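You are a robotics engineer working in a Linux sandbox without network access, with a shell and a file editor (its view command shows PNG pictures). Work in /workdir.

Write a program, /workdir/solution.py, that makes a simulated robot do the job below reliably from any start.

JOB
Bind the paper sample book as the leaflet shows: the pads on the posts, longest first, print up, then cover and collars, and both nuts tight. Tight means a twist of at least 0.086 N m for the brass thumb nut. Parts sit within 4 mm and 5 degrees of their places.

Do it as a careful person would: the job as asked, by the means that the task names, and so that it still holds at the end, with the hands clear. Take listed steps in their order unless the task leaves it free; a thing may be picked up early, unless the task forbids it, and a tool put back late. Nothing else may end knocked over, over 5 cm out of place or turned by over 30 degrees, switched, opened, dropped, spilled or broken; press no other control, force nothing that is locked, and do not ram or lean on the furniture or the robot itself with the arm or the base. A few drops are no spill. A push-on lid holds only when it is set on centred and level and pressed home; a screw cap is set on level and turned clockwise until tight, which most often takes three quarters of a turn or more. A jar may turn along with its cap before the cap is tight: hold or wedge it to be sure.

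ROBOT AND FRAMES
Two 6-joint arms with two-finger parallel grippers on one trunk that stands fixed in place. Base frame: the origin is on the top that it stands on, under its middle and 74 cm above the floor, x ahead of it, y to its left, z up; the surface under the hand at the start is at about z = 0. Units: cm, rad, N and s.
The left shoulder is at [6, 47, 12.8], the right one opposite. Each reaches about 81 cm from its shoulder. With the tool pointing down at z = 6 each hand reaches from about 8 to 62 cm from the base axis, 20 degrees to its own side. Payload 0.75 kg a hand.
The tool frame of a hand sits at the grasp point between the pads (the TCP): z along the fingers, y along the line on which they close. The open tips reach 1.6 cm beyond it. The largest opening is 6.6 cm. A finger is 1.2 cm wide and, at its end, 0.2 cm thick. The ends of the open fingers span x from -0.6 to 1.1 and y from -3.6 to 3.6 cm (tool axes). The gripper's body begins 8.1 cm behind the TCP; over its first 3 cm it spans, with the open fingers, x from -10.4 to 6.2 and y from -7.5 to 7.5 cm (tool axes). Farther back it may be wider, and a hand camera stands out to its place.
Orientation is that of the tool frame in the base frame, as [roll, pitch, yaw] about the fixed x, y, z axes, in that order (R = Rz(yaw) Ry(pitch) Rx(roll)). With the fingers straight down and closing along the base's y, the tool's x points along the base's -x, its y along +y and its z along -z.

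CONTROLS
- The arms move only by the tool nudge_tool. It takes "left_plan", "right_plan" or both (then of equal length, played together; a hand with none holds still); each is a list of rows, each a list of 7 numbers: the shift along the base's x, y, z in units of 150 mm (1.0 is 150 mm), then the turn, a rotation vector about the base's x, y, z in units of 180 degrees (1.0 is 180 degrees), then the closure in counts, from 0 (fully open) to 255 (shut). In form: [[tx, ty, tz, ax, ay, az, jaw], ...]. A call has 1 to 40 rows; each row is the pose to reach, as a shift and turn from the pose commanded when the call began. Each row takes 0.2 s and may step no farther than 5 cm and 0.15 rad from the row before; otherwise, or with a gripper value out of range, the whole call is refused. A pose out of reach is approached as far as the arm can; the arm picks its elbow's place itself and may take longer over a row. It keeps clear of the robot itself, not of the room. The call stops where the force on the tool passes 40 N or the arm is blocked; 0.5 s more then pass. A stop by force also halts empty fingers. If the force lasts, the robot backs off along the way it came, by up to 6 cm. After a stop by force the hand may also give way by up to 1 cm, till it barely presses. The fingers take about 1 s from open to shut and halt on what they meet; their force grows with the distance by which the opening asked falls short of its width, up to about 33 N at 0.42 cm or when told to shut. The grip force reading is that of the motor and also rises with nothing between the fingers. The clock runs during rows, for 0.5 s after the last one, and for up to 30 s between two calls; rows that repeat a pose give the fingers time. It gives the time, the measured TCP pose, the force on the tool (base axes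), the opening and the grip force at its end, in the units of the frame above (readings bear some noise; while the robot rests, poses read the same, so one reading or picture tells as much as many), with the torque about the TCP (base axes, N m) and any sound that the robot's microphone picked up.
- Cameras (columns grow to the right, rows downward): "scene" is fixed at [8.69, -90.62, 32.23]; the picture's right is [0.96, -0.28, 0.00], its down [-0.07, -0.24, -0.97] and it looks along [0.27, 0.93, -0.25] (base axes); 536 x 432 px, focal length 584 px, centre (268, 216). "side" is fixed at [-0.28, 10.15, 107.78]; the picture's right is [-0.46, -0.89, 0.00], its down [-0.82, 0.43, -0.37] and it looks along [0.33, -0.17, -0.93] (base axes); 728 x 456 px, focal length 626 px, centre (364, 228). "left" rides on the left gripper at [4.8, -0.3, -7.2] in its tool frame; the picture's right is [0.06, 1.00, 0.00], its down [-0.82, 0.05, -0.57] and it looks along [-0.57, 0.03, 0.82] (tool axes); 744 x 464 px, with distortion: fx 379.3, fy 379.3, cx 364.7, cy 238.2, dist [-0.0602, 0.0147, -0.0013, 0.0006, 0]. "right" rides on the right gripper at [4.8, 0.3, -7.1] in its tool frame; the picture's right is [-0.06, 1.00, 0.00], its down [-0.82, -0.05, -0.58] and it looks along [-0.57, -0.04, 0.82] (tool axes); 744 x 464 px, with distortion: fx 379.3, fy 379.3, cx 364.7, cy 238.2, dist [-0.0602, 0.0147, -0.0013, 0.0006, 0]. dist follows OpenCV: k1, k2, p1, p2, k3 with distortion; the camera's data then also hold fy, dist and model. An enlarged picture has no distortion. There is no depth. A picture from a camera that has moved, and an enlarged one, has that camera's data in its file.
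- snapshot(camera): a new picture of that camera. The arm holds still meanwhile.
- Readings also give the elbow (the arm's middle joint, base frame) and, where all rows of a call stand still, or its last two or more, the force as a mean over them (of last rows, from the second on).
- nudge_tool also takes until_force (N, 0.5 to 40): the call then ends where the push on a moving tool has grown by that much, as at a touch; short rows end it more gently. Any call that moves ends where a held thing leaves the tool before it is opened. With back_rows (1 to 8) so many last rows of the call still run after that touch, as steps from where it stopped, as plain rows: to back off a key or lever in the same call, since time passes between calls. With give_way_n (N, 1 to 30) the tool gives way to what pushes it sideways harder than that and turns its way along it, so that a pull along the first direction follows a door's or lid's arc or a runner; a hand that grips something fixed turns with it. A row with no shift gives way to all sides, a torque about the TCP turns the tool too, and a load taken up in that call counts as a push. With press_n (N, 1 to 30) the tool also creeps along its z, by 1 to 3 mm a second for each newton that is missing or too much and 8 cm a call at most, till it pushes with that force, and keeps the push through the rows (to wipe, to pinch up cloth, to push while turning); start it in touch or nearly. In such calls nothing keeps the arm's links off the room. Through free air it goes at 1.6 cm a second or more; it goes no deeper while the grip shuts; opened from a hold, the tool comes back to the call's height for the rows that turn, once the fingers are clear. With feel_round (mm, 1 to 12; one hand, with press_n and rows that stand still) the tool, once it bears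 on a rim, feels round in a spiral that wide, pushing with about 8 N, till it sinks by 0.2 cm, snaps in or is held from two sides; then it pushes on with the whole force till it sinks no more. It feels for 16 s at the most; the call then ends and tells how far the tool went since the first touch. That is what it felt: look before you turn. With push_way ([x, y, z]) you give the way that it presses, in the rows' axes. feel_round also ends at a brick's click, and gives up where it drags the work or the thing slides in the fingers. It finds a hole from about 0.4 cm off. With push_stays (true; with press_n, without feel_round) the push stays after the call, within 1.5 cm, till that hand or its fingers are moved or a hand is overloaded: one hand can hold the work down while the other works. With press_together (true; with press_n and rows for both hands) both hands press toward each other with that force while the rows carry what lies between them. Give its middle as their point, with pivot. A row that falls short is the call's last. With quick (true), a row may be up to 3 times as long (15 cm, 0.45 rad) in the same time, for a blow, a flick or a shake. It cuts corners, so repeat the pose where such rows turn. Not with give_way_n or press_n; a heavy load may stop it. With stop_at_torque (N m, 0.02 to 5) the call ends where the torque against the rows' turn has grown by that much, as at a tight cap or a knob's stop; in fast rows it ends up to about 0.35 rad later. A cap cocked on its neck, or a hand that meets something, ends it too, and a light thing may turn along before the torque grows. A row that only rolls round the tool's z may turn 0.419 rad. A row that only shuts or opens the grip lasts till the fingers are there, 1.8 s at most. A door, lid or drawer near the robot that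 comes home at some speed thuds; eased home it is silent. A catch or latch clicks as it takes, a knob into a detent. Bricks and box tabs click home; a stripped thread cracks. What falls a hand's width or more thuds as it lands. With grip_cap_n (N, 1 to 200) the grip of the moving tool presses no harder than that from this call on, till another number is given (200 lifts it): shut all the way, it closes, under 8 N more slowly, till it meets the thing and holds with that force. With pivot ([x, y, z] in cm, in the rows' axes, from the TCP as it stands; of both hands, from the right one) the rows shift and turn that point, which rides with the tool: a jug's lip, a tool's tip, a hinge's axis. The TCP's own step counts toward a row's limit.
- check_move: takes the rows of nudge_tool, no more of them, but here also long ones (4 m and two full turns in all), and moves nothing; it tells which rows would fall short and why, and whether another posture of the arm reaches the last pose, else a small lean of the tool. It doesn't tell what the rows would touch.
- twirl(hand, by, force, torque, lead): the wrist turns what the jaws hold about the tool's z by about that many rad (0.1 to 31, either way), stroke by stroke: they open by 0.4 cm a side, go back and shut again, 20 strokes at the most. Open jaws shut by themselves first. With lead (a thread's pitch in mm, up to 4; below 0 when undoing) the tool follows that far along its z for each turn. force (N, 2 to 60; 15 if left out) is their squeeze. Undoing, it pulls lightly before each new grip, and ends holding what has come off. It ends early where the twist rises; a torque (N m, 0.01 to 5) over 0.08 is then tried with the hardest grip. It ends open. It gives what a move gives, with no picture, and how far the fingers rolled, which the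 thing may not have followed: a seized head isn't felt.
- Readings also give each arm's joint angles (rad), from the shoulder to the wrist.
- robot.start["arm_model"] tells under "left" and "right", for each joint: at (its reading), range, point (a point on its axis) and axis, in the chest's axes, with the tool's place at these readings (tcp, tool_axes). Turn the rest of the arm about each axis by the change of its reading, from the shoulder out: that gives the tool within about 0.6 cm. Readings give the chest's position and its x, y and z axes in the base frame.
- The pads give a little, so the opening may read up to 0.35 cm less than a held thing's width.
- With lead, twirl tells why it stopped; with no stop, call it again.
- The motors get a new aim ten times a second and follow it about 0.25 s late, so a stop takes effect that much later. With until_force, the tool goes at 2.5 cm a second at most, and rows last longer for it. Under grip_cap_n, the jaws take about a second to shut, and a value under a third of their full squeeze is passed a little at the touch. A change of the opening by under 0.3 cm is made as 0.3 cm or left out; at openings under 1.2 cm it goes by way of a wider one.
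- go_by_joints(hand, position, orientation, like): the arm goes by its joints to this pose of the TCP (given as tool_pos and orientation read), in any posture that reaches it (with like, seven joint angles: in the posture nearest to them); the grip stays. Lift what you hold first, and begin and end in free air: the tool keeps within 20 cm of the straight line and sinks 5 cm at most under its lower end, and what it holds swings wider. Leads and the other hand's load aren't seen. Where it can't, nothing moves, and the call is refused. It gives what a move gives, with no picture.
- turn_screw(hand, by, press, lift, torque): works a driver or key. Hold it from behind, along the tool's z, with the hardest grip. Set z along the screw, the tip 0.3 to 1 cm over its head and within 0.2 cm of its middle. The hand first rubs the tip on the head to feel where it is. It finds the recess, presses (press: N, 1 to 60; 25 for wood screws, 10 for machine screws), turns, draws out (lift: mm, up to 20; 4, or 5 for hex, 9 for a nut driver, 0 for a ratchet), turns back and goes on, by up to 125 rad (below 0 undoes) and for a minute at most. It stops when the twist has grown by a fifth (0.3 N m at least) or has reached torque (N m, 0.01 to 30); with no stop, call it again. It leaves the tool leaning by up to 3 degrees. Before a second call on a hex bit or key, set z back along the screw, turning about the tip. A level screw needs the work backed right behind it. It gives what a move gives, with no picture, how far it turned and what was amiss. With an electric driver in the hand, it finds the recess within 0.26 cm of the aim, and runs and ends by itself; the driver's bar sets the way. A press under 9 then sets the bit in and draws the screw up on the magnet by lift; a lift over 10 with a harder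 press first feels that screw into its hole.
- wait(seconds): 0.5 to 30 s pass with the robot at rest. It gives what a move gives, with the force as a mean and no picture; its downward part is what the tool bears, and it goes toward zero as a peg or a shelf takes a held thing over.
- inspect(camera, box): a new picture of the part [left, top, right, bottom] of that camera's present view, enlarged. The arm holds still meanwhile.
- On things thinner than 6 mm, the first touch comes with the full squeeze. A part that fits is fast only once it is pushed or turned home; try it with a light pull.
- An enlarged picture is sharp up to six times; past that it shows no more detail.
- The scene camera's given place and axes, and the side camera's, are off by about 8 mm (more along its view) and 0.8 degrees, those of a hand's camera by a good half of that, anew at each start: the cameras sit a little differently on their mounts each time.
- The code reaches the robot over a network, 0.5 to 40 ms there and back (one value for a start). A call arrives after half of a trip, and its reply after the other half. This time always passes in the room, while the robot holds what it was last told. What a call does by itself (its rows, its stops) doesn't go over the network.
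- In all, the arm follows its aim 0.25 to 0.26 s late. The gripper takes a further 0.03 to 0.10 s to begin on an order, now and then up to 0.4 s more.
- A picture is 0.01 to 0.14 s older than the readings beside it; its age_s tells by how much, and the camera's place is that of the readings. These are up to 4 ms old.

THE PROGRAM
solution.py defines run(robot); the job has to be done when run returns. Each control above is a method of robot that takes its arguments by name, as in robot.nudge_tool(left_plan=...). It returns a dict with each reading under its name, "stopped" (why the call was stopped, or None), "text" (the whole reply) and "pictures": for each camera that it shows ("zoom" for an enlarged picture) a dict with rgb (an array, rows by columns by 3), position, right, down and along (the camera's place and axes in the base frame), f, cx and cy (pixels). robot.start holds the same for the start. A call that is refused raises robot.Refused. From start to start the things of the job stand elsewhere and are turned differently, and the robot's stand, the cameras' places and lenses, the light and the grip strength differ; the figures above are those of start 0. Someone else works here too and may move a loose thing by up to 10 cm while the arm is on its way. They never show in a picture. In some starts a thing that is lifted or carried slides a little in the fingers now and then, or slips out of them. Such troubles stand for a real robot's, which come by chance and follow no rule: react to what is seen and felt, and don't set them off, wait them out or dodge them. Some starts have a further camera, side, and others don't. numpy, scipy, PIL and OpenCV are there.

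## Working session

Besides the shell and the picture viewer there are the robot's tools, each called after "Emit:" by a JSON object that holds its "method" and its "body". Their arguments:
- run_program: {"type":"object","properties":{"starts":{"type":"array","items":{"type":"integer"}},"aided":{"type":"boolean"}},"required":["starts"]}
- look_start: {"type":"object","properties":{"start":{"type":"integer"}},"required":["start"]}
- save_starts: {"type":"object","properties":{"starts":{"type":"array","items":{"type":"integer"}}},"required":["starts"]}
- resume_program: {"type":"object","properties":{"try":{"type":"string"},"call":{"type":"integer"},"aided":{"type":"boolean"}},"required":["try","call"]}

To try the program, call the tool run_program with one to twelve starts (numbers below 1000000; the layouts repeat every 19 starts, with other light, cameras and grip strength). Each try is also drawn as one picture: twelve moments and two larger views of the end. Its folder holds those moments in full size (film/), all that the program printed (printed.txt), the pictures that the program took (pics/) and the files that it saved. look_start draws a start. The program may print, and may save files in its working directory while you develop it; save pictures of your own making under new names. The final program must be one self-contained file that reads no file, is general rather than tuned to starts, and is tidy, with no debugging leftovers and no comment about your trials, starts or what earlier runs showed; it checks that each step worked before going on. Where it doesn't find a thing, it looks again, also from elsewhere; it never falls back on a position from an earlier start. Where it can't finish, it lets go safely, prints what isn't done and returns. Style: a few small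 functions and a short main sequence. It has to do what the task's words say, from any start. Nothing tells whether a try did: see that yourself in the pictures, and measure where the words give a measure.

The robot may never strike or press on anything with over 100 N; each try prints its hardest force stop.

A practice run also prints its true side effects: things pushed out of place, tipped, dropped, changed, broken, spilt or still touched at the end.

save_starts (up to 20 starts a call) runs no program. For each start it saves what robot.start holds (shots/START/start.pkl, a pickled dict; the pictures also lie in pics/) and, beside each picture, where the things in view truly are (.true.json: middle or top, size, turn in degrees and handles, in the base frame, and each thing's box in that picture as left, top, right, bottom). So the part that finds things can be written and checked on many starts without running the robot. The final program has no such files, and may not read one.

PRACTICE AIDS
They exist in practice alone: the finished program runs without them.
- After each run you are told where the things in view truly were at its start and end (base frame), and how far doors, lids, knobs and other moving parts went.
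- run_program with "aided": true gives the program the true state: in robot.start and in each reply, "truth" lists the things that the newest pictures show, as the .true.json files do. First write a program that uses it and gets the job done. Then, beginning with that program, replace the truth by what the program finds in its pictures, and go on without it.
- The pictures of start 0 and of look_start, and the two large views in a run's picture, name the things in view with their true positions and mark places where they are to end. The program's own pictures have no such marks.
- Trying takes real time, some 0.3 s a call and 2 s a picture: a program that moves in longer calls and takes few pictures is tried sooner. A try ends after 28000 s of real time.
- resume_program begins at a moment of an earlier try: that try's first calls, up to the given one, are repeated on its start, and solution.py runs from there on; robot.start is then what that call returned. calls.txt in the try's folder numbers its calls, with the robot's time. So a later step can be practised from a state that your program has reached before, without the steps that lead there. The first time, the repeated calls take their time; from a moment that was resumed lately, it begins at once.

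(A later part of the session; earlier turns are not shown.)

View /workdir/v.png

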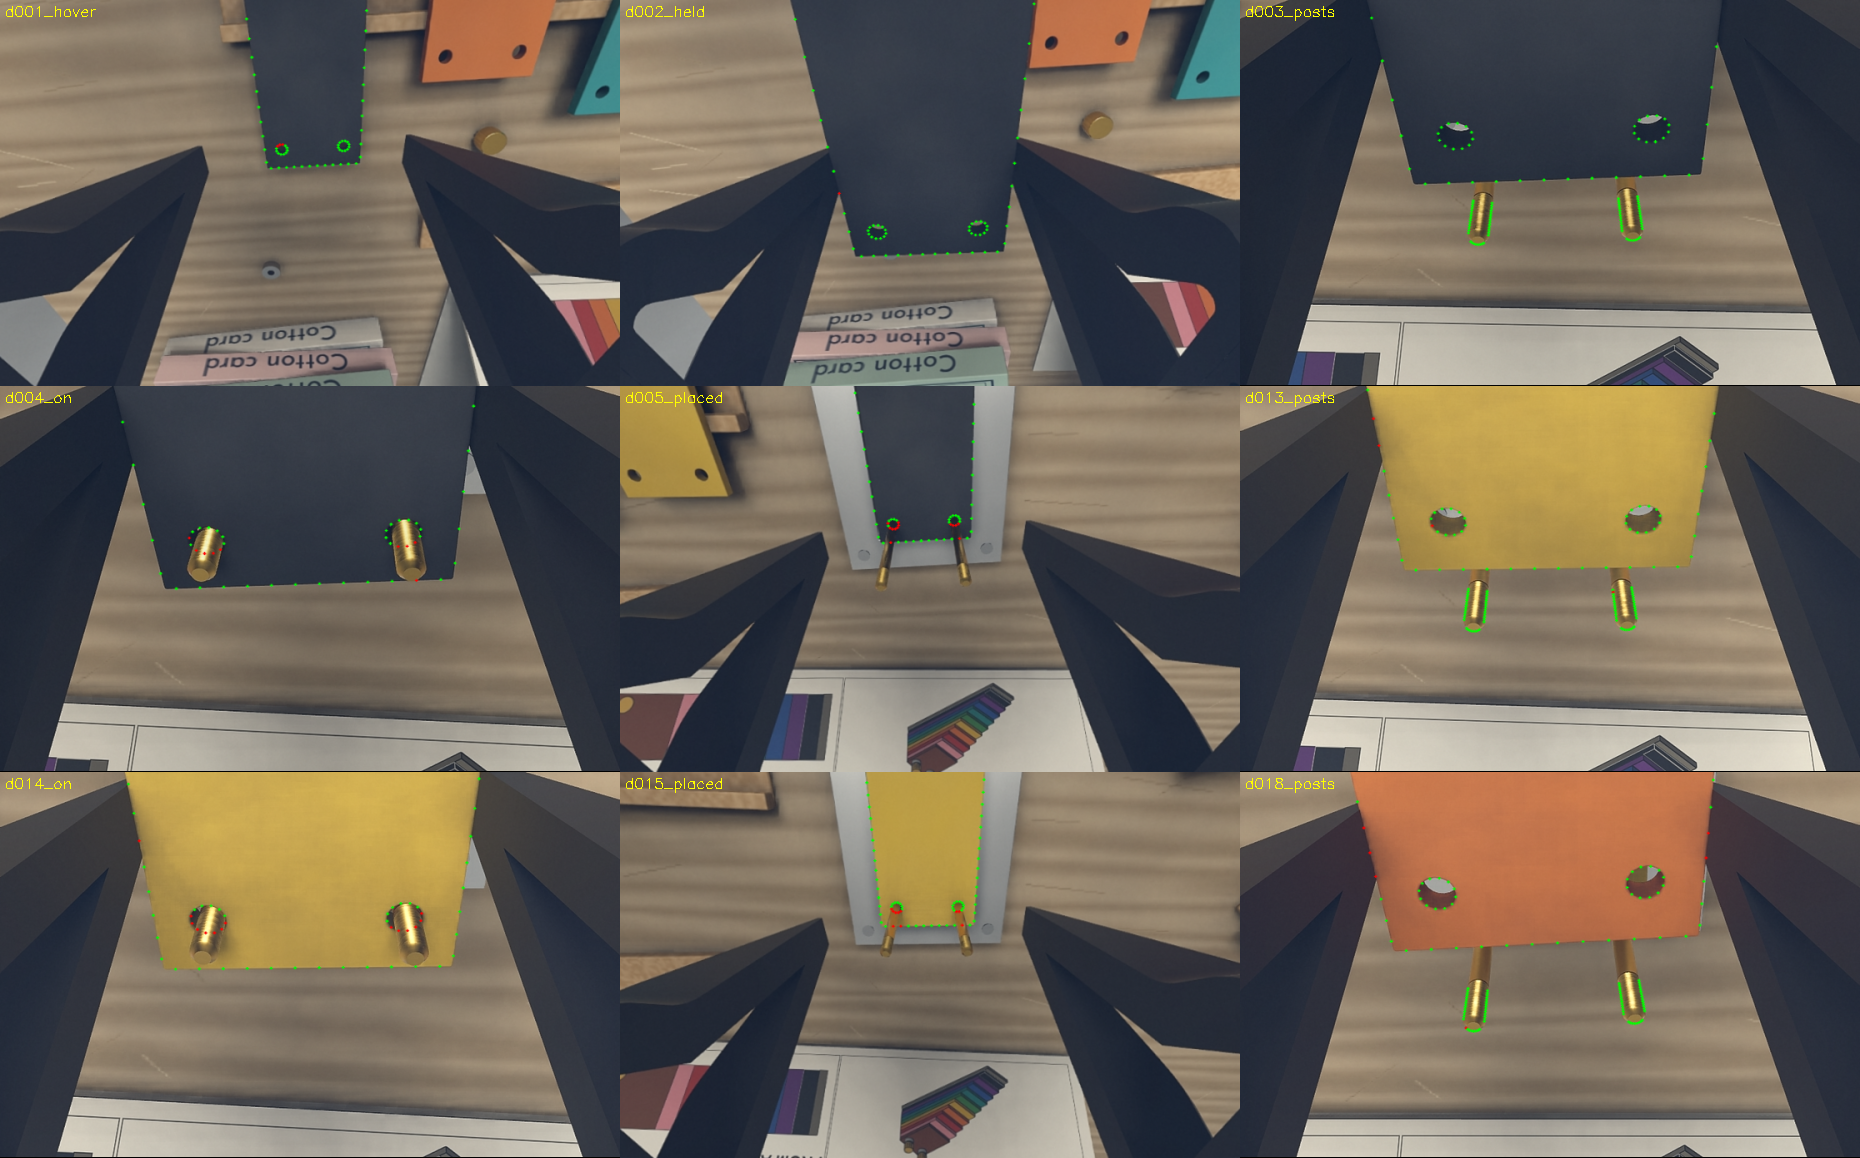

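```bash
cd /workdir && ls && wc -l src/*.py dev/*.py && cat src/a_base.py src/b_arm.py
```

```text
an1.py
an10.py
an11.py
an12.py
an13.py
an14.py
an15.py
an16.py
an17.py
an18.py
an2.py
an3.py
an4.py
an5.py
an6.py
an7.py
an8.py
an9.py
cal.pkl
dev
fit5.pkl
mont.py
obs.pkl
pics
runs
shots
solution.py
src
start0
tab.py
tab2.py
v.png
v1.png
   59 src/a_base.py
  147 src/b_arm.py
  152 src/c_view.py
  135 src/d_things.py
   41 src/e_survey.py
   49 dev/collect1.py
   22 dev/devlog.py
   19 dev/exp1.py
   24 dev/exp2.py
   38 dev/exp3.py
   30 dev/kin.py
   28 dev/simple.py
   58 dev/test1.py
   51 dev/util.py
  853 total
"""Bind the paper sample book: pads, cover, collars and nuts go onto the two posts.

Lengths are in cm. A pose is a 4 x 4 matrix in the base frame. A pad's frame lies on its top
face, midway between its holes, with x towards the near end of the holes' edge.
"""
import itertools

import cv2
import numpy as np
from scipy.optimize import least_squares
from scipy.spatial.transform import Rotation


# ---------------------------------------------------------------- poses

def turn(vector):
    return cv2.Rodrigues(np.array(vector, float))[0]


def pose(position=(0, 0, 0), axes=np.eye(3)):
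    result = np.eye(4)
    result[:3, :3], result[:3, 3] = axes, position
    return result


def level(x, y, z, yaw=0.0):
    return pose((x, y, z), turn((0, 0, yaw)))


def pointing(tilt=0.0):
    """A tool that points down, closes along y and has its tips swung towards x by tilt."""
    return pose(axes=turn((0, np.pi - tilt, 0)))


def moved(start, step):
    """The pose after a shift and a turn, both in base axes."""
    return pose(start[:3, 3] + step[:3], turn(step[3:]) @ start[:3, :3])


def raised(start, height):
    return pose((0, 0, height)) @ start


def gap(start, goal):
    """The step that moves start to goal."""
    spin = Rotation.from_matrix(goal[:3, :3] @ start[:3, :3].T).as_rotvec()
    return np.r_[goal[:3, 3] - start[:3, 3], spin]


def apply(frame, points):
    return np.asarray(points, float) @ frame[:3, :3].T + frame[:3, 3]


def heading(frame):
    return np.arctan2(frame[1, 0], frame[0, 0])


inv, norm = np.linalg.inv, np.linalg.norm


# ---------------------------------------------------------------- arms

JOINTS = [0, 1, 3, 4, 5, 6]
DEAD_BAND = np.array([3, 20, 9, 5, 5, 2]) * 1e-3    # how far each joint trails its command
OPEN, SHUT = 0, 255
TIP = 1.6                                           # the fingertips, beyond the tool's origin


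def camera_pose(picture):
    axes = np.array([picture["right"], picture["down"], picture["along"]]).T
    return pose(picture["position"], Rotation.from_matrix(axes).as_matrix())


class Arm:
    """One arm: its kinematics, the errors of its readings, and moves that allow for friction."""

    def __init__(self, robot, side):
        self.robot, self.side = robot, side
        start = robot.start
        model = start["arm_model"][side]
        chest = pose(start["chest position"], np.array(start["chest axes"]).T)
        self.rest = np.array(model["at"])[JOINTS]
        self.limits = np.array(model["range"])[JOINTS]
        self.points = apply(chest, model["point"])[JOINTS]
        self.axes = np.array(model["axis"])[JOINTS] @ chest[:3, :3].T
        self.axes /= norm(self.axes, axis=1)[:, None]
        self.home = self.reading(start)
        self.mount = inv(self.home) @ camera_pose(start["pictures"][side])
        self.errors = np.zeros(11)
        self.lens = np.eye(4)
        self.slack = np.zeros(6)
        self.jaw = OPEN
        self.table = None
        self.take(start)

    def reading(self, reply):
        axes = Rotation.from_euler("xyz", reply[self.side + "_orientation"]).as_matrix()
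        return pose(reply[self.side + "_tool_pos"], axes)

    def take(self, reply):
        self.reply, self.opening = reply, reply[self.side + "_opening"]
        self.q = self.solve(self.reading(reply), np.array(reply[self.side + "_joint angles"])[JOINTS], self.chain)

    def chain(self, q):
        """The tool's pose as the motors read it, and its Jacobian."""
        frame, axes, points = np.eye(4), [], []
        for axis, point, angle in zip(self.axes, self.points, q - self.rest):
            axes.append(frame[:3, :3] @ axis)
            points.append(apply(frame, point))
            spin = turn(axis * angle)
            frame = frame @ pose(point - spin @ point, spin)
        frame = frame @ self.home
        return frame, np.hstack([np.cross(axes, frame[:3, 3] - points), axes]).T

    def true(self, q):
        """As chain, with the joints' offsets and the sag of shoulder and elbow."""
        sag = np.zeros(6)
        sag[1:3] = self.errors[6:8] * self.chain(q)[1][2, 1:3] / 50
        return self.chain(q + self.errors[:6] + sag)

    def solve(self, goal, q, model=None):
        for _ in range(30):
            frame, jacobian = (model or self.true)(q)
            step = np.linalg.lstsq(jacobian, gap(frame, goal), rcond=None)[0]
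            q = q + step / max(1, 2 * norm(step))
            if norm(step) < 1e-5:
                return q
        return None

    def camera(self, tool):
        return tool @ pose((0, 0, TIP), turn(self.errors[8:])) @ pose((0, 0, -TIP)) @ self.lens @ self.mount

    @property
    def tool(self):
        return self.true(self.q)[0]

    def play(self, aims, **options):
        """Send poses, as read, that start from the present one."""
        here = self.chain(self.q)[0]
        rows = [[*map(float, gap(here, aim) / np.repeat([15, np.pi], 3)), self.jaw] for aim in aims]
        self.take(self.robot.nudge_tool(**{self.side + "_plan": rows}, **options))
        asked = self.solve(aims[-1], self.q, self.chain)
        if asked is not None:
            self.slack = np.clip(self.slack + asked - self.q, -DEAD_BAND, DEAD_BAND)
        return self.reply["stopped"]

    def move(self, goal, pace=3.0, **options):
        """Go straight to a true pose, at about pace cm a row."""
        end = self.solve(goal, self.q)
        change = end - self.q
        lead = np.where(abs(change) > 1e-3, np.sign(change) * DEAD_BAND - self.slack, 0)
        first, last = self.chain(self.q + lead)[0], self.chain(end + lead)[0]
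        spin = max(abs(change[0] - change[5]), norm(gap(first, last)[3:]))
        count = int(min(36, max(norm(gap(first, last)[:3]) / pace, spin / 0.08) + 2))
        aims = []
        for part in np.linspace(0, 1, count + 1):
            part -= 0.05 * np.sin(2 * np.pi * part)
            axes = self.chain(self.q + lead + part * change)[0][:3, :3]
            aims.append(pose(first[:3, 3] + part * (last - first)[:3, 3], axes))
        return self.play(aims + aims[-1:], **options)

    def reach(self, goal, within=0.25, pace=3.0):
        for _ in range(4):
            stopped = self.move(goal, pace)
            if stopped or norm(gap(self.tool, goal) * [1, 1, 1, 10, 10, 10]) < within:
                break
        return stopped

    def grip(self, jaw):
        self.jaw = jaw
        self.play([self.chain(self.q)[0]] * 3)

    def settle(self, held, goal, within):
        """Bring a held frame over a goal with the light joints, shaken free of their friction."""
        for _ in range(10):
            tool, joints = self.true(self.q)
            miss = gap(tool @ held, goal)
            joints[:3] += np.cross(joints[3:].T, tool[:3, :3] @ held[:3, 3]).T
            print('   settle', (miss[:3] * 10).round(2), np.degrees(miss[3:]).round(2))
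            if np.hypot(norm(miss[:2]), 1.8 * miss[5]) < within and abs(miss[2]) < 0.2:
                return True
            free = [2, 3, 4, 5] if abs(miss[2]) > 0.15 else [3, 4, 5]
            wanted = [2, 0, 1, 5][-len(free):]
            change, shake = np.zeros(6), np.zeros(6)
            change[free] = np.linalg.solve(joints[np.ix_(wanted, free)], miss[wanted])
            shake[free] = np.array([0, 0, -0.018, 0.018, 0.018, 0.01])[free]
            self.play([self.chain(self.q + change + part * shake)[0] for part in (1, -0.75, 0.55, -0.4, 0.25, -0.1, 0)])
        return False

    def sink(self, depth, **options):
        """Lower the tool by the shoulder alone, which leaves the wrist's aim as it is."""
        shoulder = np.eye(6)[1]
        lead, angle = DEAD_BAND[1] - self.slack[1], -depth / self.true(self.q)[1][2, 1]
        parts = np.linspace(0, 1, 3 + int(depth * 4))
        return self.play([self.chain(self.q + shoulder * (lead + part * angle))[0] for part in parts], **options)

    def look(self, point=None, zoom=1):
        """A picture from the hand's camera, enlarged round a point if one is given."""
        if point is None:
            return View(self, self.robot.snapshot(camera=self.side)["pictures"][self.side])
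        picture = self.robot.start["pictures"][self.side]
        size, local = np.array(picture["rgb"].shape[1::-1]), apply(inv(self.camera(self.tool)), point)
        middle = local[:2] / local[2] * picture["f"] + (picture["cx"], picture["cy"])
        corner = np.clip(middle - size / zoom / 2, 0, size - size / zoom)
        part = [int(edge) for edge in np.r_[corner, corner + size / zoom]]
        return View(self, self.robot.inspect(camera=self.side, box=part)["pictures"]["zoom"])
```

```bash
cd /workdir && cat src/c_view.py src/d_things.py src/e_survey.py
```

```text
# ---------------------------------------------------------------- pictures

TONES = np.array([[1, 0, 1 / 3], [-1, -1, 1 / 3], [0, 1, 1 / 3]], np.float32)


def tones(rgb):
    """Red against green, blue against green, and brightness, all as logarithms."""
    return np.log(np.float32(rgb) + 1) @ TONES


def like(colour, spread=(0.1, 0.1, 0.25)):
    """A test, from 0 to 1, of how near tones are to a colour."""
    return lambda tone: np.exp(-0.5 * (((tone - np.float32(colour)) / np.float32(spread)) ** 2).sum(-1))


def ramp(value, none, full):
    return np.clip((value - none) / (full - none), 0, 1)


def brass(tone):
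    return ramp(tone[..., 1], -0.05, -0.3) * ramp(tone[..., 0], 0.4, 0.25)


def steel(tone):
    red, blue, bright = np.moveaxis(tone, -1, 0)
    return (ramp(blue - red + 0.4 * np.maximum(bright, 0), 0.08, 0.28) * ramp(bright, -0.6, -0.4)
            * ramp(red, -0.42, -0.32) * ramp(red, 0.08, 0.0))


def dark(tone):
    return ramp(tone[..., 2], -0.3, -0.65)


class View:
    """A picture of a hand's camera without distortion, with tones taken against the table's."""

    def __init__(self, arm, picture):
        self.arm, self.rgb = arm, picture["rgb"]
        self.f, self.centre = picture["f"], np.array([picture["cx"], picture["cy"]]) - 0.5
        self.matrix = np.array([[self.f, 0, self.centre[0]], [0, self.f, self.centre[1]], [0, 0, 1]])
        if "dist" in picture:
            self.rgb = cv2.undistort(self.rgb, self.matrix, np.array(picture["dist"]))
        self.tones = tones(cv2.GaussianBlur(self.rgb, (3, 3), 0))
        self.size = np.array(self.rgb.shape[1::-1])
        self.q = arm.solve(camera_pose(picture) @ inv(arm.mount), arm.q, arm.chain)
        self.opening = arm.opening
        self.place()

    def place(self):
        """Set the camera where the arm's present calibration puts it."""
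        self.tool = self.arm.true(self.q)[0]
        self.camera = self.arm.camera(self.tool)
        self.hidden = np.zeros(self.size[::-1], np.uint8)
        for side in (-1, 1):
            wedge = np.array([(0.9, -0.1, 1.65), (-0.35, -0.1, 1.65), (-1.6, -0.1, -6), (-1.6, 12, -6),
                              (2.0, 3.8, -4.2)]) + (0, self.opening / 2, 0)
            corners = self.pixels(apply(self.tool, wedge * (1, side, 1)))
            cv2.fillPoly(self.hidden, [np.int32(corners)], 1)

    def pixels(self, points):
        local = apply(inv(self.camera), points)
        return local[..., :2] / np.maximum(local[..., 2:], 0.1) * self.f + self.centre

    def ground(self, pixels, height):
        """Where the rays through pixels meet a level plane."""
        flat = (np.asarray(pixels, float) - self.centre) / self.f
        rays = np.concatenate([flat, np.ones_like(flat[..., :1])], -1) @ self.camera[:3, :3].T
        return self.camera[:3, 3] + rays * (height - self.camera[2, 3]) / np.minimum(rays[..., 2:], -0.01)

    def shows(self, pixels, margin=2, fingers=True):
        inside = ((pixels >= margin) & (pixels < self.size - 1 - margin)).all(-1)
        column, row = np.int32(np.clip(pixels, 0, self.size - 1)).T
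        return inside & ~(fingers & (self.hidden[row, column].T > 0))

    def sample(self, pixels):
        grid = np.float32(pixels).reshape(len(pixels), -1, 2)
        colours = cv2.remap(np.float32(self.rgb), grid, None, cv2.INTER_LINEAR, borderMode=cv2.BORDER_REPLICATE)
        return colours.reshape(*pixels.shape[:-1], 3)

    def tone(self, rgb=None):
        return (self.tones if rgb is None else tones(rgb)) - self.arm.table

    def edges(self, points, tangents, inside, reach):
        """Search across an outline for the places where a colour ends."""
        pixels = self.pixels(points)
        along = self.pixels(points + 0.01 * tangents) - pixels
        along /= norm(along, axis=1)[:, None]
        across = along[:, ::-1] * (-1, 1)
        steps = np.arange(-reach - 2, reach + 2.1, 0.5)
        grid = pixels[:, None] + steps[:, None] * across[:, None]
        colours = self.sample(grid[:, :, None] + np.array([-1, 0, 1])[:, None] * along[:, None, None]).mean(2)
        member = inside(self.tone(colours))
        slope = cv2.GaussianBlur(norm(colours[:, 5:-3] - colours[:, 3:-5], axis=2), (5, 1), 1.0)
        score = np.sqrt(slope) * np.maximum(member[:, :-8] - member[:, 8:], 0)
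        rows, best = np.arange(len(points))[:, None], score.argmax(1)[:, None]
        near = np.clip(best + np.arange(-3, 4), 0, slope.shape[1] - 1)
        weights = np.maximum(slope[rows, near] - 0.6 * slope[rows, near].max(1)[:, None], 0) + 1e-6
        offsets = (weights * steps[4:-4][near]).sum(1) / weights.sum(1)
        return pixels + offsets[:, None] * across, across, score.max(1) > 0.5


def line(start, end, count):
    """Outline points with their tangents. Seen from the camera, the inside is on the left."""
    start, end = np.array(start, float), np.array(end, float)
    points = start + (np.arange(count)[:, None] + 0.5) / count * (end - start)
    return np.stack([points, np.tile((end - start) / norm(end - start), (count, 1))], 1)


def arc(centre, radius, first, last, count):
    angles = first + (np.arange(count) + 0.5) / count * (last - first)
    out = np.c_[np.cos(angles), np.sin(angles), 0 * angles]
    return np.stack([centre + radius * out, np.cross((0, 0, np.sign(last - first)), out)], 1)


def rectangle(back, front, half, long=24, short=12):
    corners = [(back, -half, 0), (front, -half, 0), (front, half, 0), (back, half, 0), (back, -half, 0)]
    return np.vstack([line(a, b, n) for a, b, n in zip(corners, corners[1:], (long, short) * 2)])


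class Fit:
    """The pose at which a thing's outlines lie on a picture's edges.

    parts(eye) lists outlines and the colour test of their inside, for a camera at eye in the
    thing's frame. spread is the doubt in the guess, shifts then turns, in base axes.
    """

    def __init__(self, view, parts, guess, spread, reach=(10, 6, 3, 2), fingers=True):
        self.view, self.pose = view, guess
        prior = np.diag(np.array(spread, float) ** -2)
        for width in reach:
            found = []
            for outline, inside in parts(apply(inv(self.pose), view.camera[:3, 3])):
                points, tangents = apply(self.pose, outline[:, 0]), outline[:, 1] @ self.pose[:3, :3].T
                shown = view.shows(view.pixels(points), 3, fingers)
                found.append((outline[:, 0], shown, *view.edges(points, tangents, inside, width)))
            local, shown, pixels, across, sharp = (np.concatenate(column) for column in zip(*found))
            for scale in width * np.array([0.7, 0.5, 0.3, 0.25]):
                points = apply(self.pose, local)
                miss = ((view.pixels(points) - pixels) * across).sum(1)
                slopes = np.stack([((view.pixels(points + 1e-3 * axis) - pixels) * across).sum(1) - miss
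                                   for axis in np.eye(3)], 1) * 1e3
                slopes = np.hstack([slopes, np.cross(points - self.pose[:3, 3], slopes)])
                weighted = slopes.T * (shown & sharp) / (1 + (miss / scale) ** 2) ** 2
                self.information = weighted @ slopes
                pull = weighted @ miss + prior @ gap(guess, self.pose)
                self.pose = moved(self.pose, -np.linalg.solve(self.information + prior, pull))
        self.relative = inv(view.camera) @ self.pose
        self.points, self.miss = local, miss
        self.shown, self.hits = shown, shown & sharp & (abs(miss) < 1.2 * max(1, view.f / 800))
        self.share = self.hits.sum() / max(shown.sum(), 1)


# ---------------------------------------------------------------- the things of the job

# name: length, thickness and tone, in the leaflet's order
SHEETS = {"black pad": (20.0, 0.6, (-0.20, 0.31, -0.68)), "purple pad": (18.5, 0.6, (0.20, 0.70, -0.22)),
          "blue pad": (17.0, 0.6, (-0.51, 0.60, -0.22)), "teal pad": (15.5, 0.6, (-0.87, 0.18, -0.19)),
          "green pad": (14.0, 0.6, (-0.62, -0.22, -0.23)), "yellow pad": (12.5, 0.6, (0.06, -0.59, 0.07)),
          "orange pad": (11.0, 0.6, (0.38, -0.29, -0.09)), "red pad": (9.5, 0.6, (0.67, 0.20, -0.24)),
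          "pink pad": (8.0, 0.6, (0.21, 0.24, 0.19)), "cover": (6.5, 0.5, (0.25, 0.01, -0.41))}
HALF_WIDTH, HOLE_END, HOLE_RADIUS, POST_Y = 2.8, 1.19, 0.32, 1.8
BOARD_TOP, POST_HEIGHT, POST_RADIUS = 1.0, 7.3, 0.235
PLATE = (-22.56, 3.43, 4.99)
REST_TOP = 1.4


def finger_parts(opening):
    corners = np.array([(-0.47, 0, 0.5), (-0.3, 0, 1.6), (0.77, 0, 1.6), (0.96, 0.68, 0.4)]) + (0, opening / 2, 0)
    sides = (corners[::-1], corners * (1, -1, 1))
    outline = np.vstack([line(side[k], side[k + 1], 16)[2:-2] for side in sides for k in range(3)])
    return lambda eye: [(outline, dark)]


def sheet_parts(name, inside):
    rim = rectangle(HOLE_END - SHEETS[name][0], HOLE_END, HALF_WIDTH)
    holes = [arc((0, side * POST_Y, 0), HOLE_RADIUS, 2 * np.pi, 0, 12) for side in (-1, 1)]
    return lambda eye: [(np.vstack([rim, *holes]), inside)]


def post_outline(eye, y, lowest):
    """The two sides and the far rim of the tip of a post, from a height over the board upwards."""
    away = np.arctan2(y - eye[1], -eye[0])
    foot, top = np.array([0, y, lowest]), np.array([0, y, POST_HEIGHT - 0.12])
    left = POST_RADIUS * np.array([-np.sin(away), np.cos(away), 0])
    return np.vstack([line(foot - left, top - left, 14), line(top + left, foot + left, 14),
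                      arc((0, y, POST_HEIGHT), POST_RADIUS - 0.05, away - 1.1, away + 1.1, 8)])


def board_parts(eye):
    return [(rectangle(*PLATE), steel)] + [(post_outline(eye, y, 0.8), brass) for y in (-POST_Y, POST_Y)]


def calibrate_lens(arm, views):
    """Learn how the camera sits on its mount from the fingertips' outline."""
    arm.table = np.median(np.vstack([tones(view.rgb[5:150:3, ::3]).reshape(-1, 3) for view in views]), 0)
    fits = [Fit(view, finger_parts(view.opening), view.tool, [0.5] * 3 + [0.008] * 3, (40, 25, 10, 5, 3, 2), False)
            for view in views]
    best = max(fits, key=lambda fit: fit.share)
    arm.lens = inv(best.pose) @ best.view.tool @ arm.lens
    for view in views:
        view.place()
    return best.share > 0.85


def blobs(mask, smallest):
    mask = cv2.morphologyEx(np.uint8(mask), cv2.MORPH_OPEN, np.ones((3, 3), np.uint8))
    outlines = cv2.findContours(mask, cv2.RETR_EXTERNAL, cv2.CHAIN_APPROX_NONE)[0]
    return [outline[:, 0] for outline in outlines if cv2.contourArea(outline) >= smallest]


def box(points, yaw):
    """The level frame, length and width of the least box round points, facing roughly along yaw."""
    middle, (length, width), angle = cv2.minAreaRect(np.float32(points[:, :2]))
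    angle = np.radians(angle)
    if width > length:
        length, width, angle = width, length, angle + np.pi / 2
    return level(*middle, points[0, 2], angle + np.pi * (np.cos(angle - yaw) < 0)), length, width


def colour_within(view, outline):
    mask = cv2.fillPoly(np.zeros_like(view.hidden), [outline], 1)
    return np.median(view.tone(view.rgb[mask > 0]), 0)


def find_sheet(view, name, yaw=0.0, top=REST_TOP + 0.6, lean=0.05):
    """The best fit of a pad or the cover in a picture. Its holes are expected along yaw."""
    length, _, colour = SHEETS[name]
    fits = []
    for outline in blobs((like(colour, (0.06, 0.06, 0.2))(view.tone()) > 0.15) & (view.hidden == 0), 150):
        frame, long, wide = box(view.ground(outline, top), yaw)
        parts = sheet_parts(name, like(colour_within(view, outline), (0.08, 0.08, 0.15)))
        for quarter, along, across in ((0, long, wide), (2, long, wide), (1, wide, long), (3, wide, long)):
            if 0.55 * length < along < 1.2 * length + 1 and 4.3 < across < 7.5 and frame[0, 3] < 60:
                guess = frame @ level(0, 0, 0, quarter * np.pi / 2) @ pose((along / 2 - HOLE_END, 0, 0))
                fit = Fit(view, parts, guess, [2, 2, 2, lean, lean, 0.1])
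                if fit.share > 0.55 and fit.hits[24:36].sum() > 5 and fit.hits.sum() > 45:
                    fits.append((fit.hits.sum() + 5 * np.cos(heading(fit.pose) - yaw), fit))
    return max(fits, key=lambda entry: entry[0])[1] if fits else None


def find_board(view):
    """The best fit of the plate that holds the back board with its posts."""
    fits = []
    for outline in blobs((steel(view.tone()) > 0.5) & (view.hidden == 0), 1000):
        frame, long, wide = box(view.ground(outline, BOARD_TOP), 0)
        if 17 < long < 29 and 8 < wide < 12.5:
            for end in (long / 2 - PLATE[1], -long / 2 - PLATE[0]):
                fit = Fit(view, board_parts, frame @ pose((end, 0, 0)), [2, 2, 2, 0.05, 0.05, 0.1], (16, 12, 8, 5, 3, 2))
                if fit.share > 0.6 and fit.hits[72:].sum() > 20 and fit.hits[:72].sum() > 35:
                    fits.append(fit)
    return max(fits, key=lambda fit: fit.hits.sum()) if fits else None


def calibrate_joints(arms, marks):
    """Adjust the arms' errors till all fits of a thing agree and show it level at its height.

    marks lists name, height and fit. Returns each thing's pose.
    """
    places = {name: np.array([*fit.pose[:2, 3], heading(fit.pose)]) for name, _, fit in marks}
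    doubt = np.r_[np.tile([0.01, 0.015, 0.015, 0.06, 0.03, 0.08, 0.01, 0.01, 0.008, 0.008, 0.008], len(arms)),
                  np.full(3 * len(places), 100)]
    for patience in (1e5, 1e3, 100, 30, 10, 10, 10):
        normal = np.diag(doubt ** -2)
        pull = normal @ np.concatenate([arm.errors for arm in arms] + [np.zeros(3 * len(places))])
        for name, height, fit in marks:
            arm, (x, y, yaw) = fit.view.arm, places[name]
            tool, joints = arm.true(fit.view.q)
            seen = arm.camera(tool) @ fit.relative
            lens = np.vstack([np.cross(tool[:3, :3].T, -TIP * tool[:3, 2]).T, tool[:3, :3]])
            twists = np.hstack([joints, joints[:, 1:3] * joints[2, 1:3] / 50, lens])
            twists[:3] += np.cross(twists[3:].T, seen[:3, 3] - tool[:3, 3]).T
            slopes = np.zeros((6, len(doubt)))
            slopes[:, 11 * arms.index(arm):][:, :11] = twists
            slopes[[0, 1, 5], 11 * len(arms) + 3 * list(places).index(name) + np.arange(3)] = -1
            miss = gap(level(x, y, height, yaw), seen)
            weight = inv(inv(fit.information + 1e-3 * np.eye(6)) + np.diag([0.03] * 3 + [0.002] * 3) ** 2)
            weight /= 1 + miss @ weight @ miss / patience
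            normal += slopes.T @ weight @ slopes
            pull += slopes.T @ weight @ miss
        step = -np.linalg.solve(normal, pull)
        for arm, part in zip(arms, step[:11 * len(arms)].reshape(-1, 11)):
            arm.errors += part
        for place, part in zip(places.values(), step[11 * len(arms):].reshape(-1, 3)):
            place += part
    return {name: level(*places[name][:2], height, places[name][2]) for name, height, _ in marks}


# ---------------------------------------------------------------- survey

# where the left hand's camera looks from: x, y, z, yaw and tilt in degrees
LOOKOUTS = [(24, 24, 40, 0, 20), (24, 24, 40, 0, 0), (24, 24, 40, 0, -22), (16, 34, 31, 20, 5), (20, 8, 30, -30, -5)]


def lookout(arm, x, y, z, yaw, tilt):
    side = np.sign(arm.points[0, 1])
    tool = level(x, side * y, z, np.radians(side * yaw)) @ pointing(np.radians(tilt)) @ pose(-arm.mount[:3, 3])
    arm.move(tool)
    return arm.look()


def park(arm):
    if arm.tool[2, 3] < 12:
        arm.move(raised(arm.tool, 13 - arm.tool[2, 3]))
    arm.move(level(27, 0.72 * arm.points[0, 1], 25) @ pointing())


def sightings(views):
    marks = []
    for view in views:
        view.place()
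        marks += [(name, REST_TOP + SHEETS[name][1], find_sheet(view, name)) for name in SHEETS]
        marks.append(("board", BOARD_TOP, find_board(view)))
    return [mark for mark in marks if mark[2] and mark[2].share > 0.7]


def survey(arms):
    views = []
    for arm in arms:
        park(arm)
    for arm in arms:
        own = [lookout(arm, *place) for place in LOOKOUTS]
        calibrate_lens(arm, own)
        views += own
        park(arm)
    calibrate_joints(arms, sightings(views))
    return calibrate_joints(arms, sightings(views)), views
```

```bash
cd /workdir && cat dev/devlog.py dev/test1.py dev/util.py an18.py mont.py
```

```text
import pickle, time
class Log:
    """dev wrapper: records calls and replies"""
    def __init__(s, robot):
        s._r=robot; s.log=[]; s.Refused=robot.Refused; s.start=robot.start; s.n=0
        s.log.append(dict(n=0,name='start',args={},rep=s._slim(robot.start)))
    def _slim(s,q):
        d={k:v for k,v in q.items() if k!='pictures'}
        d['pictures']={c:{k:v for k,v in p.items() if k!='rgb'} for c,p in q.get('pictures',{}).items()}
        return d
    def __getattr__(s,name):
        f=getattr(s._r,name)
        def g(**kw):
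            s.n+=1
            q=f(**kw)
            s.log.append(dict(n=s.n,name=name,args=kw,rep=s._slim(q)))
            return q
        return g
    def note(s,tag,**kw):
        s.log.append(dict(n=s.n,name='note',tag=tag,args=kw,rep={}))
    def save(s):
        pickle.dump(s.log,open('log.pkl','wb'))

def show(tag,T): print(tag,T[:3,3].round(2),np.degrees(Rotation.from_matrix(T[:3,:3]).as_rotvec()).round(1))
def pg(tag,g): print(tag,(g[:3]*10).round(1),np.degrees(g[3:]).round(1))
def dump(name,v,fits):
    im=v.rgb[...,::-1].copy()
    for f in fits:
        for p,h,s in zip(v.pixels(apply(f.pose,f.points)),f.hits,f.shown):
            if s: cv2.circle(im,tuple(np.int32(p*16)),18,(0,255,0) if h else (0,0,255),-1,cv2.LINE_AA,4)
    dump.n=getattr(dump,'n',0)+1;cv2.imwrite('d%03d_%s.png'%(dump.n,name),im)
def run(robot):
    robot=Log(robot)
    try: main(robot)
    finally: robot.save()
def held_sheet(arm,name,held,view):
    guess=view.tool@held
    spots=view.pixels(apply(guess,[[(x,y,0) for x in np.linspace(-2,0.5,6)] for y in np.linspace(-1,1,6)]))
    colour=np.median(view.tone(view.sample(spots)).reshape(-1,3),0)
    return Fit(view,sheet_parts(name,like(colour,(.1,.1,.2))),guess,[.5,.2,.5,.03,.1,.03],(40,25,12,6,4,3),False)
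def main(robot):
    arms=[Arm(robot,s) for s in ('left','right')]
    places,views=survey(arms)
    board=places['board'];show('board',board)
    for a in arms: print(np.degrees(a.errors).round(1))
    stack=0
    for name,back in (('black pad',2.0),('teal pad',2.0),('yellow pad',2.0),('orange pad',1.0)):
        arm=arms[1];th=SHEETS[name][1]
        grasp=pose((-back,0,-th-.1))@pointing()@pose((0,0,-TIP))
        arm.move(raised(places[name]@grasp,9))
        v=arm.look()
        f=Fit(v,sheet_parts(name,like(SHEETS[name][2],(.08,.08,.2))),places[name],[1,1,1,.005,.005,.1],(20,10,6,3,2));dump('hover',v,[f])
        pg(name+' hover %.2f'%f.share,gap(places[name],f.pose))
        goal=f.pose@grasp
        arm.reach(raised(goal,1.8));pg('above',gap(arm.tool,raised(goal,1.8)))
        for i in range(3):
            arm.move(goal,.5);pg('down',gap(arm.tool,goal))
            if arm.tool[2,3]<goal[2,3]+.12:break
        arm.grip(SHUT);pg('grip %.2f'%arm.opening,gap(arm.tool,goal))
        held=inv(arm.tool)@f.pose
        arm.move(raised(arm.tool,10))
        v=arm.look();f=held_sheet(arm,name,held,v);dump('held',v,[f]);pg('held %.2f'%f.share,gap(v.tool@held,f.pose));held=inv(v.tool)@f.pose
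        over=raised(board,POST_HEIGHT+th+.5)
        arm.move(raised(over@pose((-4,0,0)),2)@inv(held))
        arm.reach(over@pose((-4,0,0))@inv(held))
        v=arm.look(apply(over,(-2.5,0,0)),2);f=held_sheet(arm,name,held,v);pg('held %.2f'%f.share,gap(v.tool@held,f.pose));held=inv(v.tool)@f.pose
        p=Fit(v,lambda eye:[(post_outline(eye,y,POST_HEIGHT-1.2),brass) for y in (-POST_Y,POST_Y)],board,[.3,.3,.3,1e-4,1e-4,.01],(20,12,6,4,3));dump('posts',v,[f,p]);pg('posts %.2f'%p.share,gap(board,p.pose))
        over=raised(p.pose,POST_HEIGHT+th+.5)
        arm.move(over@inv(held),1)
        print(arm.settle(held,over,.03))
        for i in range(3):
            arm.sink(.6);pg('sink',gap(over,arm.tool@held));print(arm.reply['right_wrist_force'],arm.reply['stopped'])
        v=arm.look(apply(over,(0,0,-1)),2);f=held_sheet(arm,name,held,v);dump('on',v,[f]);pg('held %.2f'%f.share,gap(v.tool@held,f.pose));held=inv(v.tool)@f.pose
        if f.pose[2,3]>p.pose[2,3]+POST_HEIGHT: print('missed');return
        stack+=th;home=raised(p.pose,stack)
        arm.move(raised(home,-.2)@inv(held),.8);pg('home',gap(home,arm.tool@held));print(arm.reply['right_wrist_force'],arm.reply['stopped'])
        arm.move(raised(home,-.4)@inv(held),.8);pg('home',gap(home,arm.tool@held));print(arm.reply['right_wrist_force'],arm.reply['stopped'])
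        arm.grip(OPEN)
        arm.move(raised(arm.tool,13-arm.tool[2,3]))
        v=arm.look();f=Fit(v,sheet_parts(name,like(SHEETS[name][2],(.08,.08,.2))),home,[1,1,1,.005,.005,.1],(20,10,6,3,2));dump('placed',v,[f]);pg('placed %.2f'%f.share,gap(home,f.pose))
import numpy as np, pickle, cv2, glob, json, os, sys
sys.path.insert(0,'/workdir')
np.set_printoptions(precision=3,suppress=True,linewidth=200)
from mont import montage
def load(run):
    """log entries with their pictures attached"""
    L=pickle.load(open(run+'/log.pkl','rb'))
    files=sorted((f for f in glob.glob(run+'/pics/*.png') if not os.path.basename(f).startswith('000')),key=lambda f:int(os.path.basename(f).split('_')[0]))
    k=0; last=L[0]['rep']; out=[]; note={}
    for e in L[1:]:
        if e['name']=='note' and e['tag']=='pic': note=e['args']
        if 'left_tool_pos' in e['rep']: last=e['rep']
        for c,p in e['rep'].get('pictures',{}).items():
            if k>=len(files): break
            assert c in files[k],(c,files[k])
            out.append(dict(n=e['n'],cam=e['args'].get('camera'),kind=c,file=files[k],meta=p,read=last,note=note)); k+=1
    return L,out
def pic(e):
    p=dict(e['meta']); p['rgb']=cv2.imread(e['file'])[:,:,::-1].copy(); return p
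class Fake:
    def __init__(s,L,run=None):
        s.start=dict(L[0]['rep'])
        if run:
            s.start['pictures']={c:dict(p,rgb=cv2.imread(f'{run}/pics/000_{c}.png')[:,:,::-1].copy()) for c,p in s.start['pictures'].items()}
def lib(*names):
    import types
    m=types.ModuleType('S'); src=''.join(open(f).read() for f in sorted(glob.glob('/workdir/src/*.py')) if not names or os.path.basename(f)[0] in names)
    open('/tmp/lib_src.py','w').write(src)
    exec(compile(src,'/tmp/lib_src.py','exec'),m.__dict__); return m
def views(S,run,side,kinds=None):
    L,P=load(run); a=S.Arm(Fake(L),side); out=[]
    for e in P:
        if e['cam']!=side or (kinds and e['note'].get('what') not in kinds): continue
        a.take(e['read']); v=S.View(a,pic(e)); v.e=e; v.note=e['note']; out.append(v)
    sv=[v for v in out if v.note.get('what')=='survey']
    if sv: a.table=np.median(np.concatenate([S.tones(v.rgb[5:150:3,::3]).reshape(-1,3) for v in sv]),0)
    return L,a,out
def draw(S,v,fits,k=1,mask=True):
    im=cv2.resize(v.rgb[...,::-1],None,fx=k,fy=k,interpolation=cv2.INTER_CUBIC)
    if mask:
        c,_=cv2.findContours(cv2.resize(v.hidden,None,fx=k,fy=k),cv2.RETR_LIST,cv2.CHAIN_APPROX_NONE);cv2.drawContours(im,c,-1,(255,0,0),1)
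    for f in fits:
        for p,h,s in zip(v.pixels(S.apply(f.pose,f.points)),f.hits,f.shown):
            if s: cv2.circle(im,tuple(np.int32(((p+.5)*k-.5)*16)),20,(0,255,0) if h else (0,0,255),-1,cv2.LINE_AA,4)
    return im
def calibrated(S,run,kinds=None):
    CAL=pickle.load(open('/workdir/cal.pkl','rb'));arms=[];VV=[]
    for side,(e,l) in zip(('left','right'),CAL[run][0]):
        L,a,V=views(S,run,side,kinds);a.errors,a.lens=e,l;arms.append(a);VV+=V
    for v in VV:v.place()
    return L,arms,VV,CAL[run][1]
import sys,time;sys.path.insert(0,'dev')
from util import *
S=lib();ims=[]
for run in ['runs/008_start2','runs/009_start25']:
    L,arms,V,pl=calibrated(S,run,['survey'])
    X,Y=np.meshgrid(np.arange(60,6,-1/8),np.arange(60,-60,-1/8),indexing='ij');P=np.dstack([X,Y,0*X+.8])
    acc=0;W=0
    for v in V:
        px=v.pixels(P);w=v.shows(px,6)/np.linalg.norm(P-v.camera[:3,3],axis=2)**8*1e12;acc=acc+v.tone(v.sample(px))*w[...,None];W=W+w
    t=acc/(W[...,None]+1e-12)
    ims.append(np.uint8(np.clip(128+np.dstack([t[...,1],-(t[...,0]+t[...,1])/2,t[...,0]])*600,0,255)))
    ims.append(np.uint8(np.clip(np.exp(t[...,2:])*np.ones(3)*140,0,255)))
montage(ims,2)
import sys,cv2,numpy as np
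def montage(ims,cols=2,out='v.png',w=None,labels=None):
    if w: ims=[cv2.resize(i,(w,int(i.shape[0]*w/i.shape[1])),interpolation=cv2.INTER_AREA) for i in ims]
    H=max(i.shape[0] for i in ims);W=max(i.shape[1] for i in ims)
    rows=(len(ims)+cols-1)//cols
    M=np.zeros((rows*H,cols*W,3),np.uint8)
    for k,i in enumerate(ims):
        y,x=(k//cols)*H,(k%cols)*W
        M[y:y+i.shape[0],x:x+i.shape[1]]=i
        if labels: cv2.putText(M,str(labels[k]),(x+4,y+16),0,0.5,(0,255,255),1)
    cv2.imwrite(out,M)
if __name__=='__main__':
    a=sys.argv[1:]
    cols=int(a[0]); w=int(a[1])
    montage([cv2.imread(f) for f in a[2:]],cols,w=w or None,labels=[f.split('/')[-1][:-4] for f in a[2:]])
```

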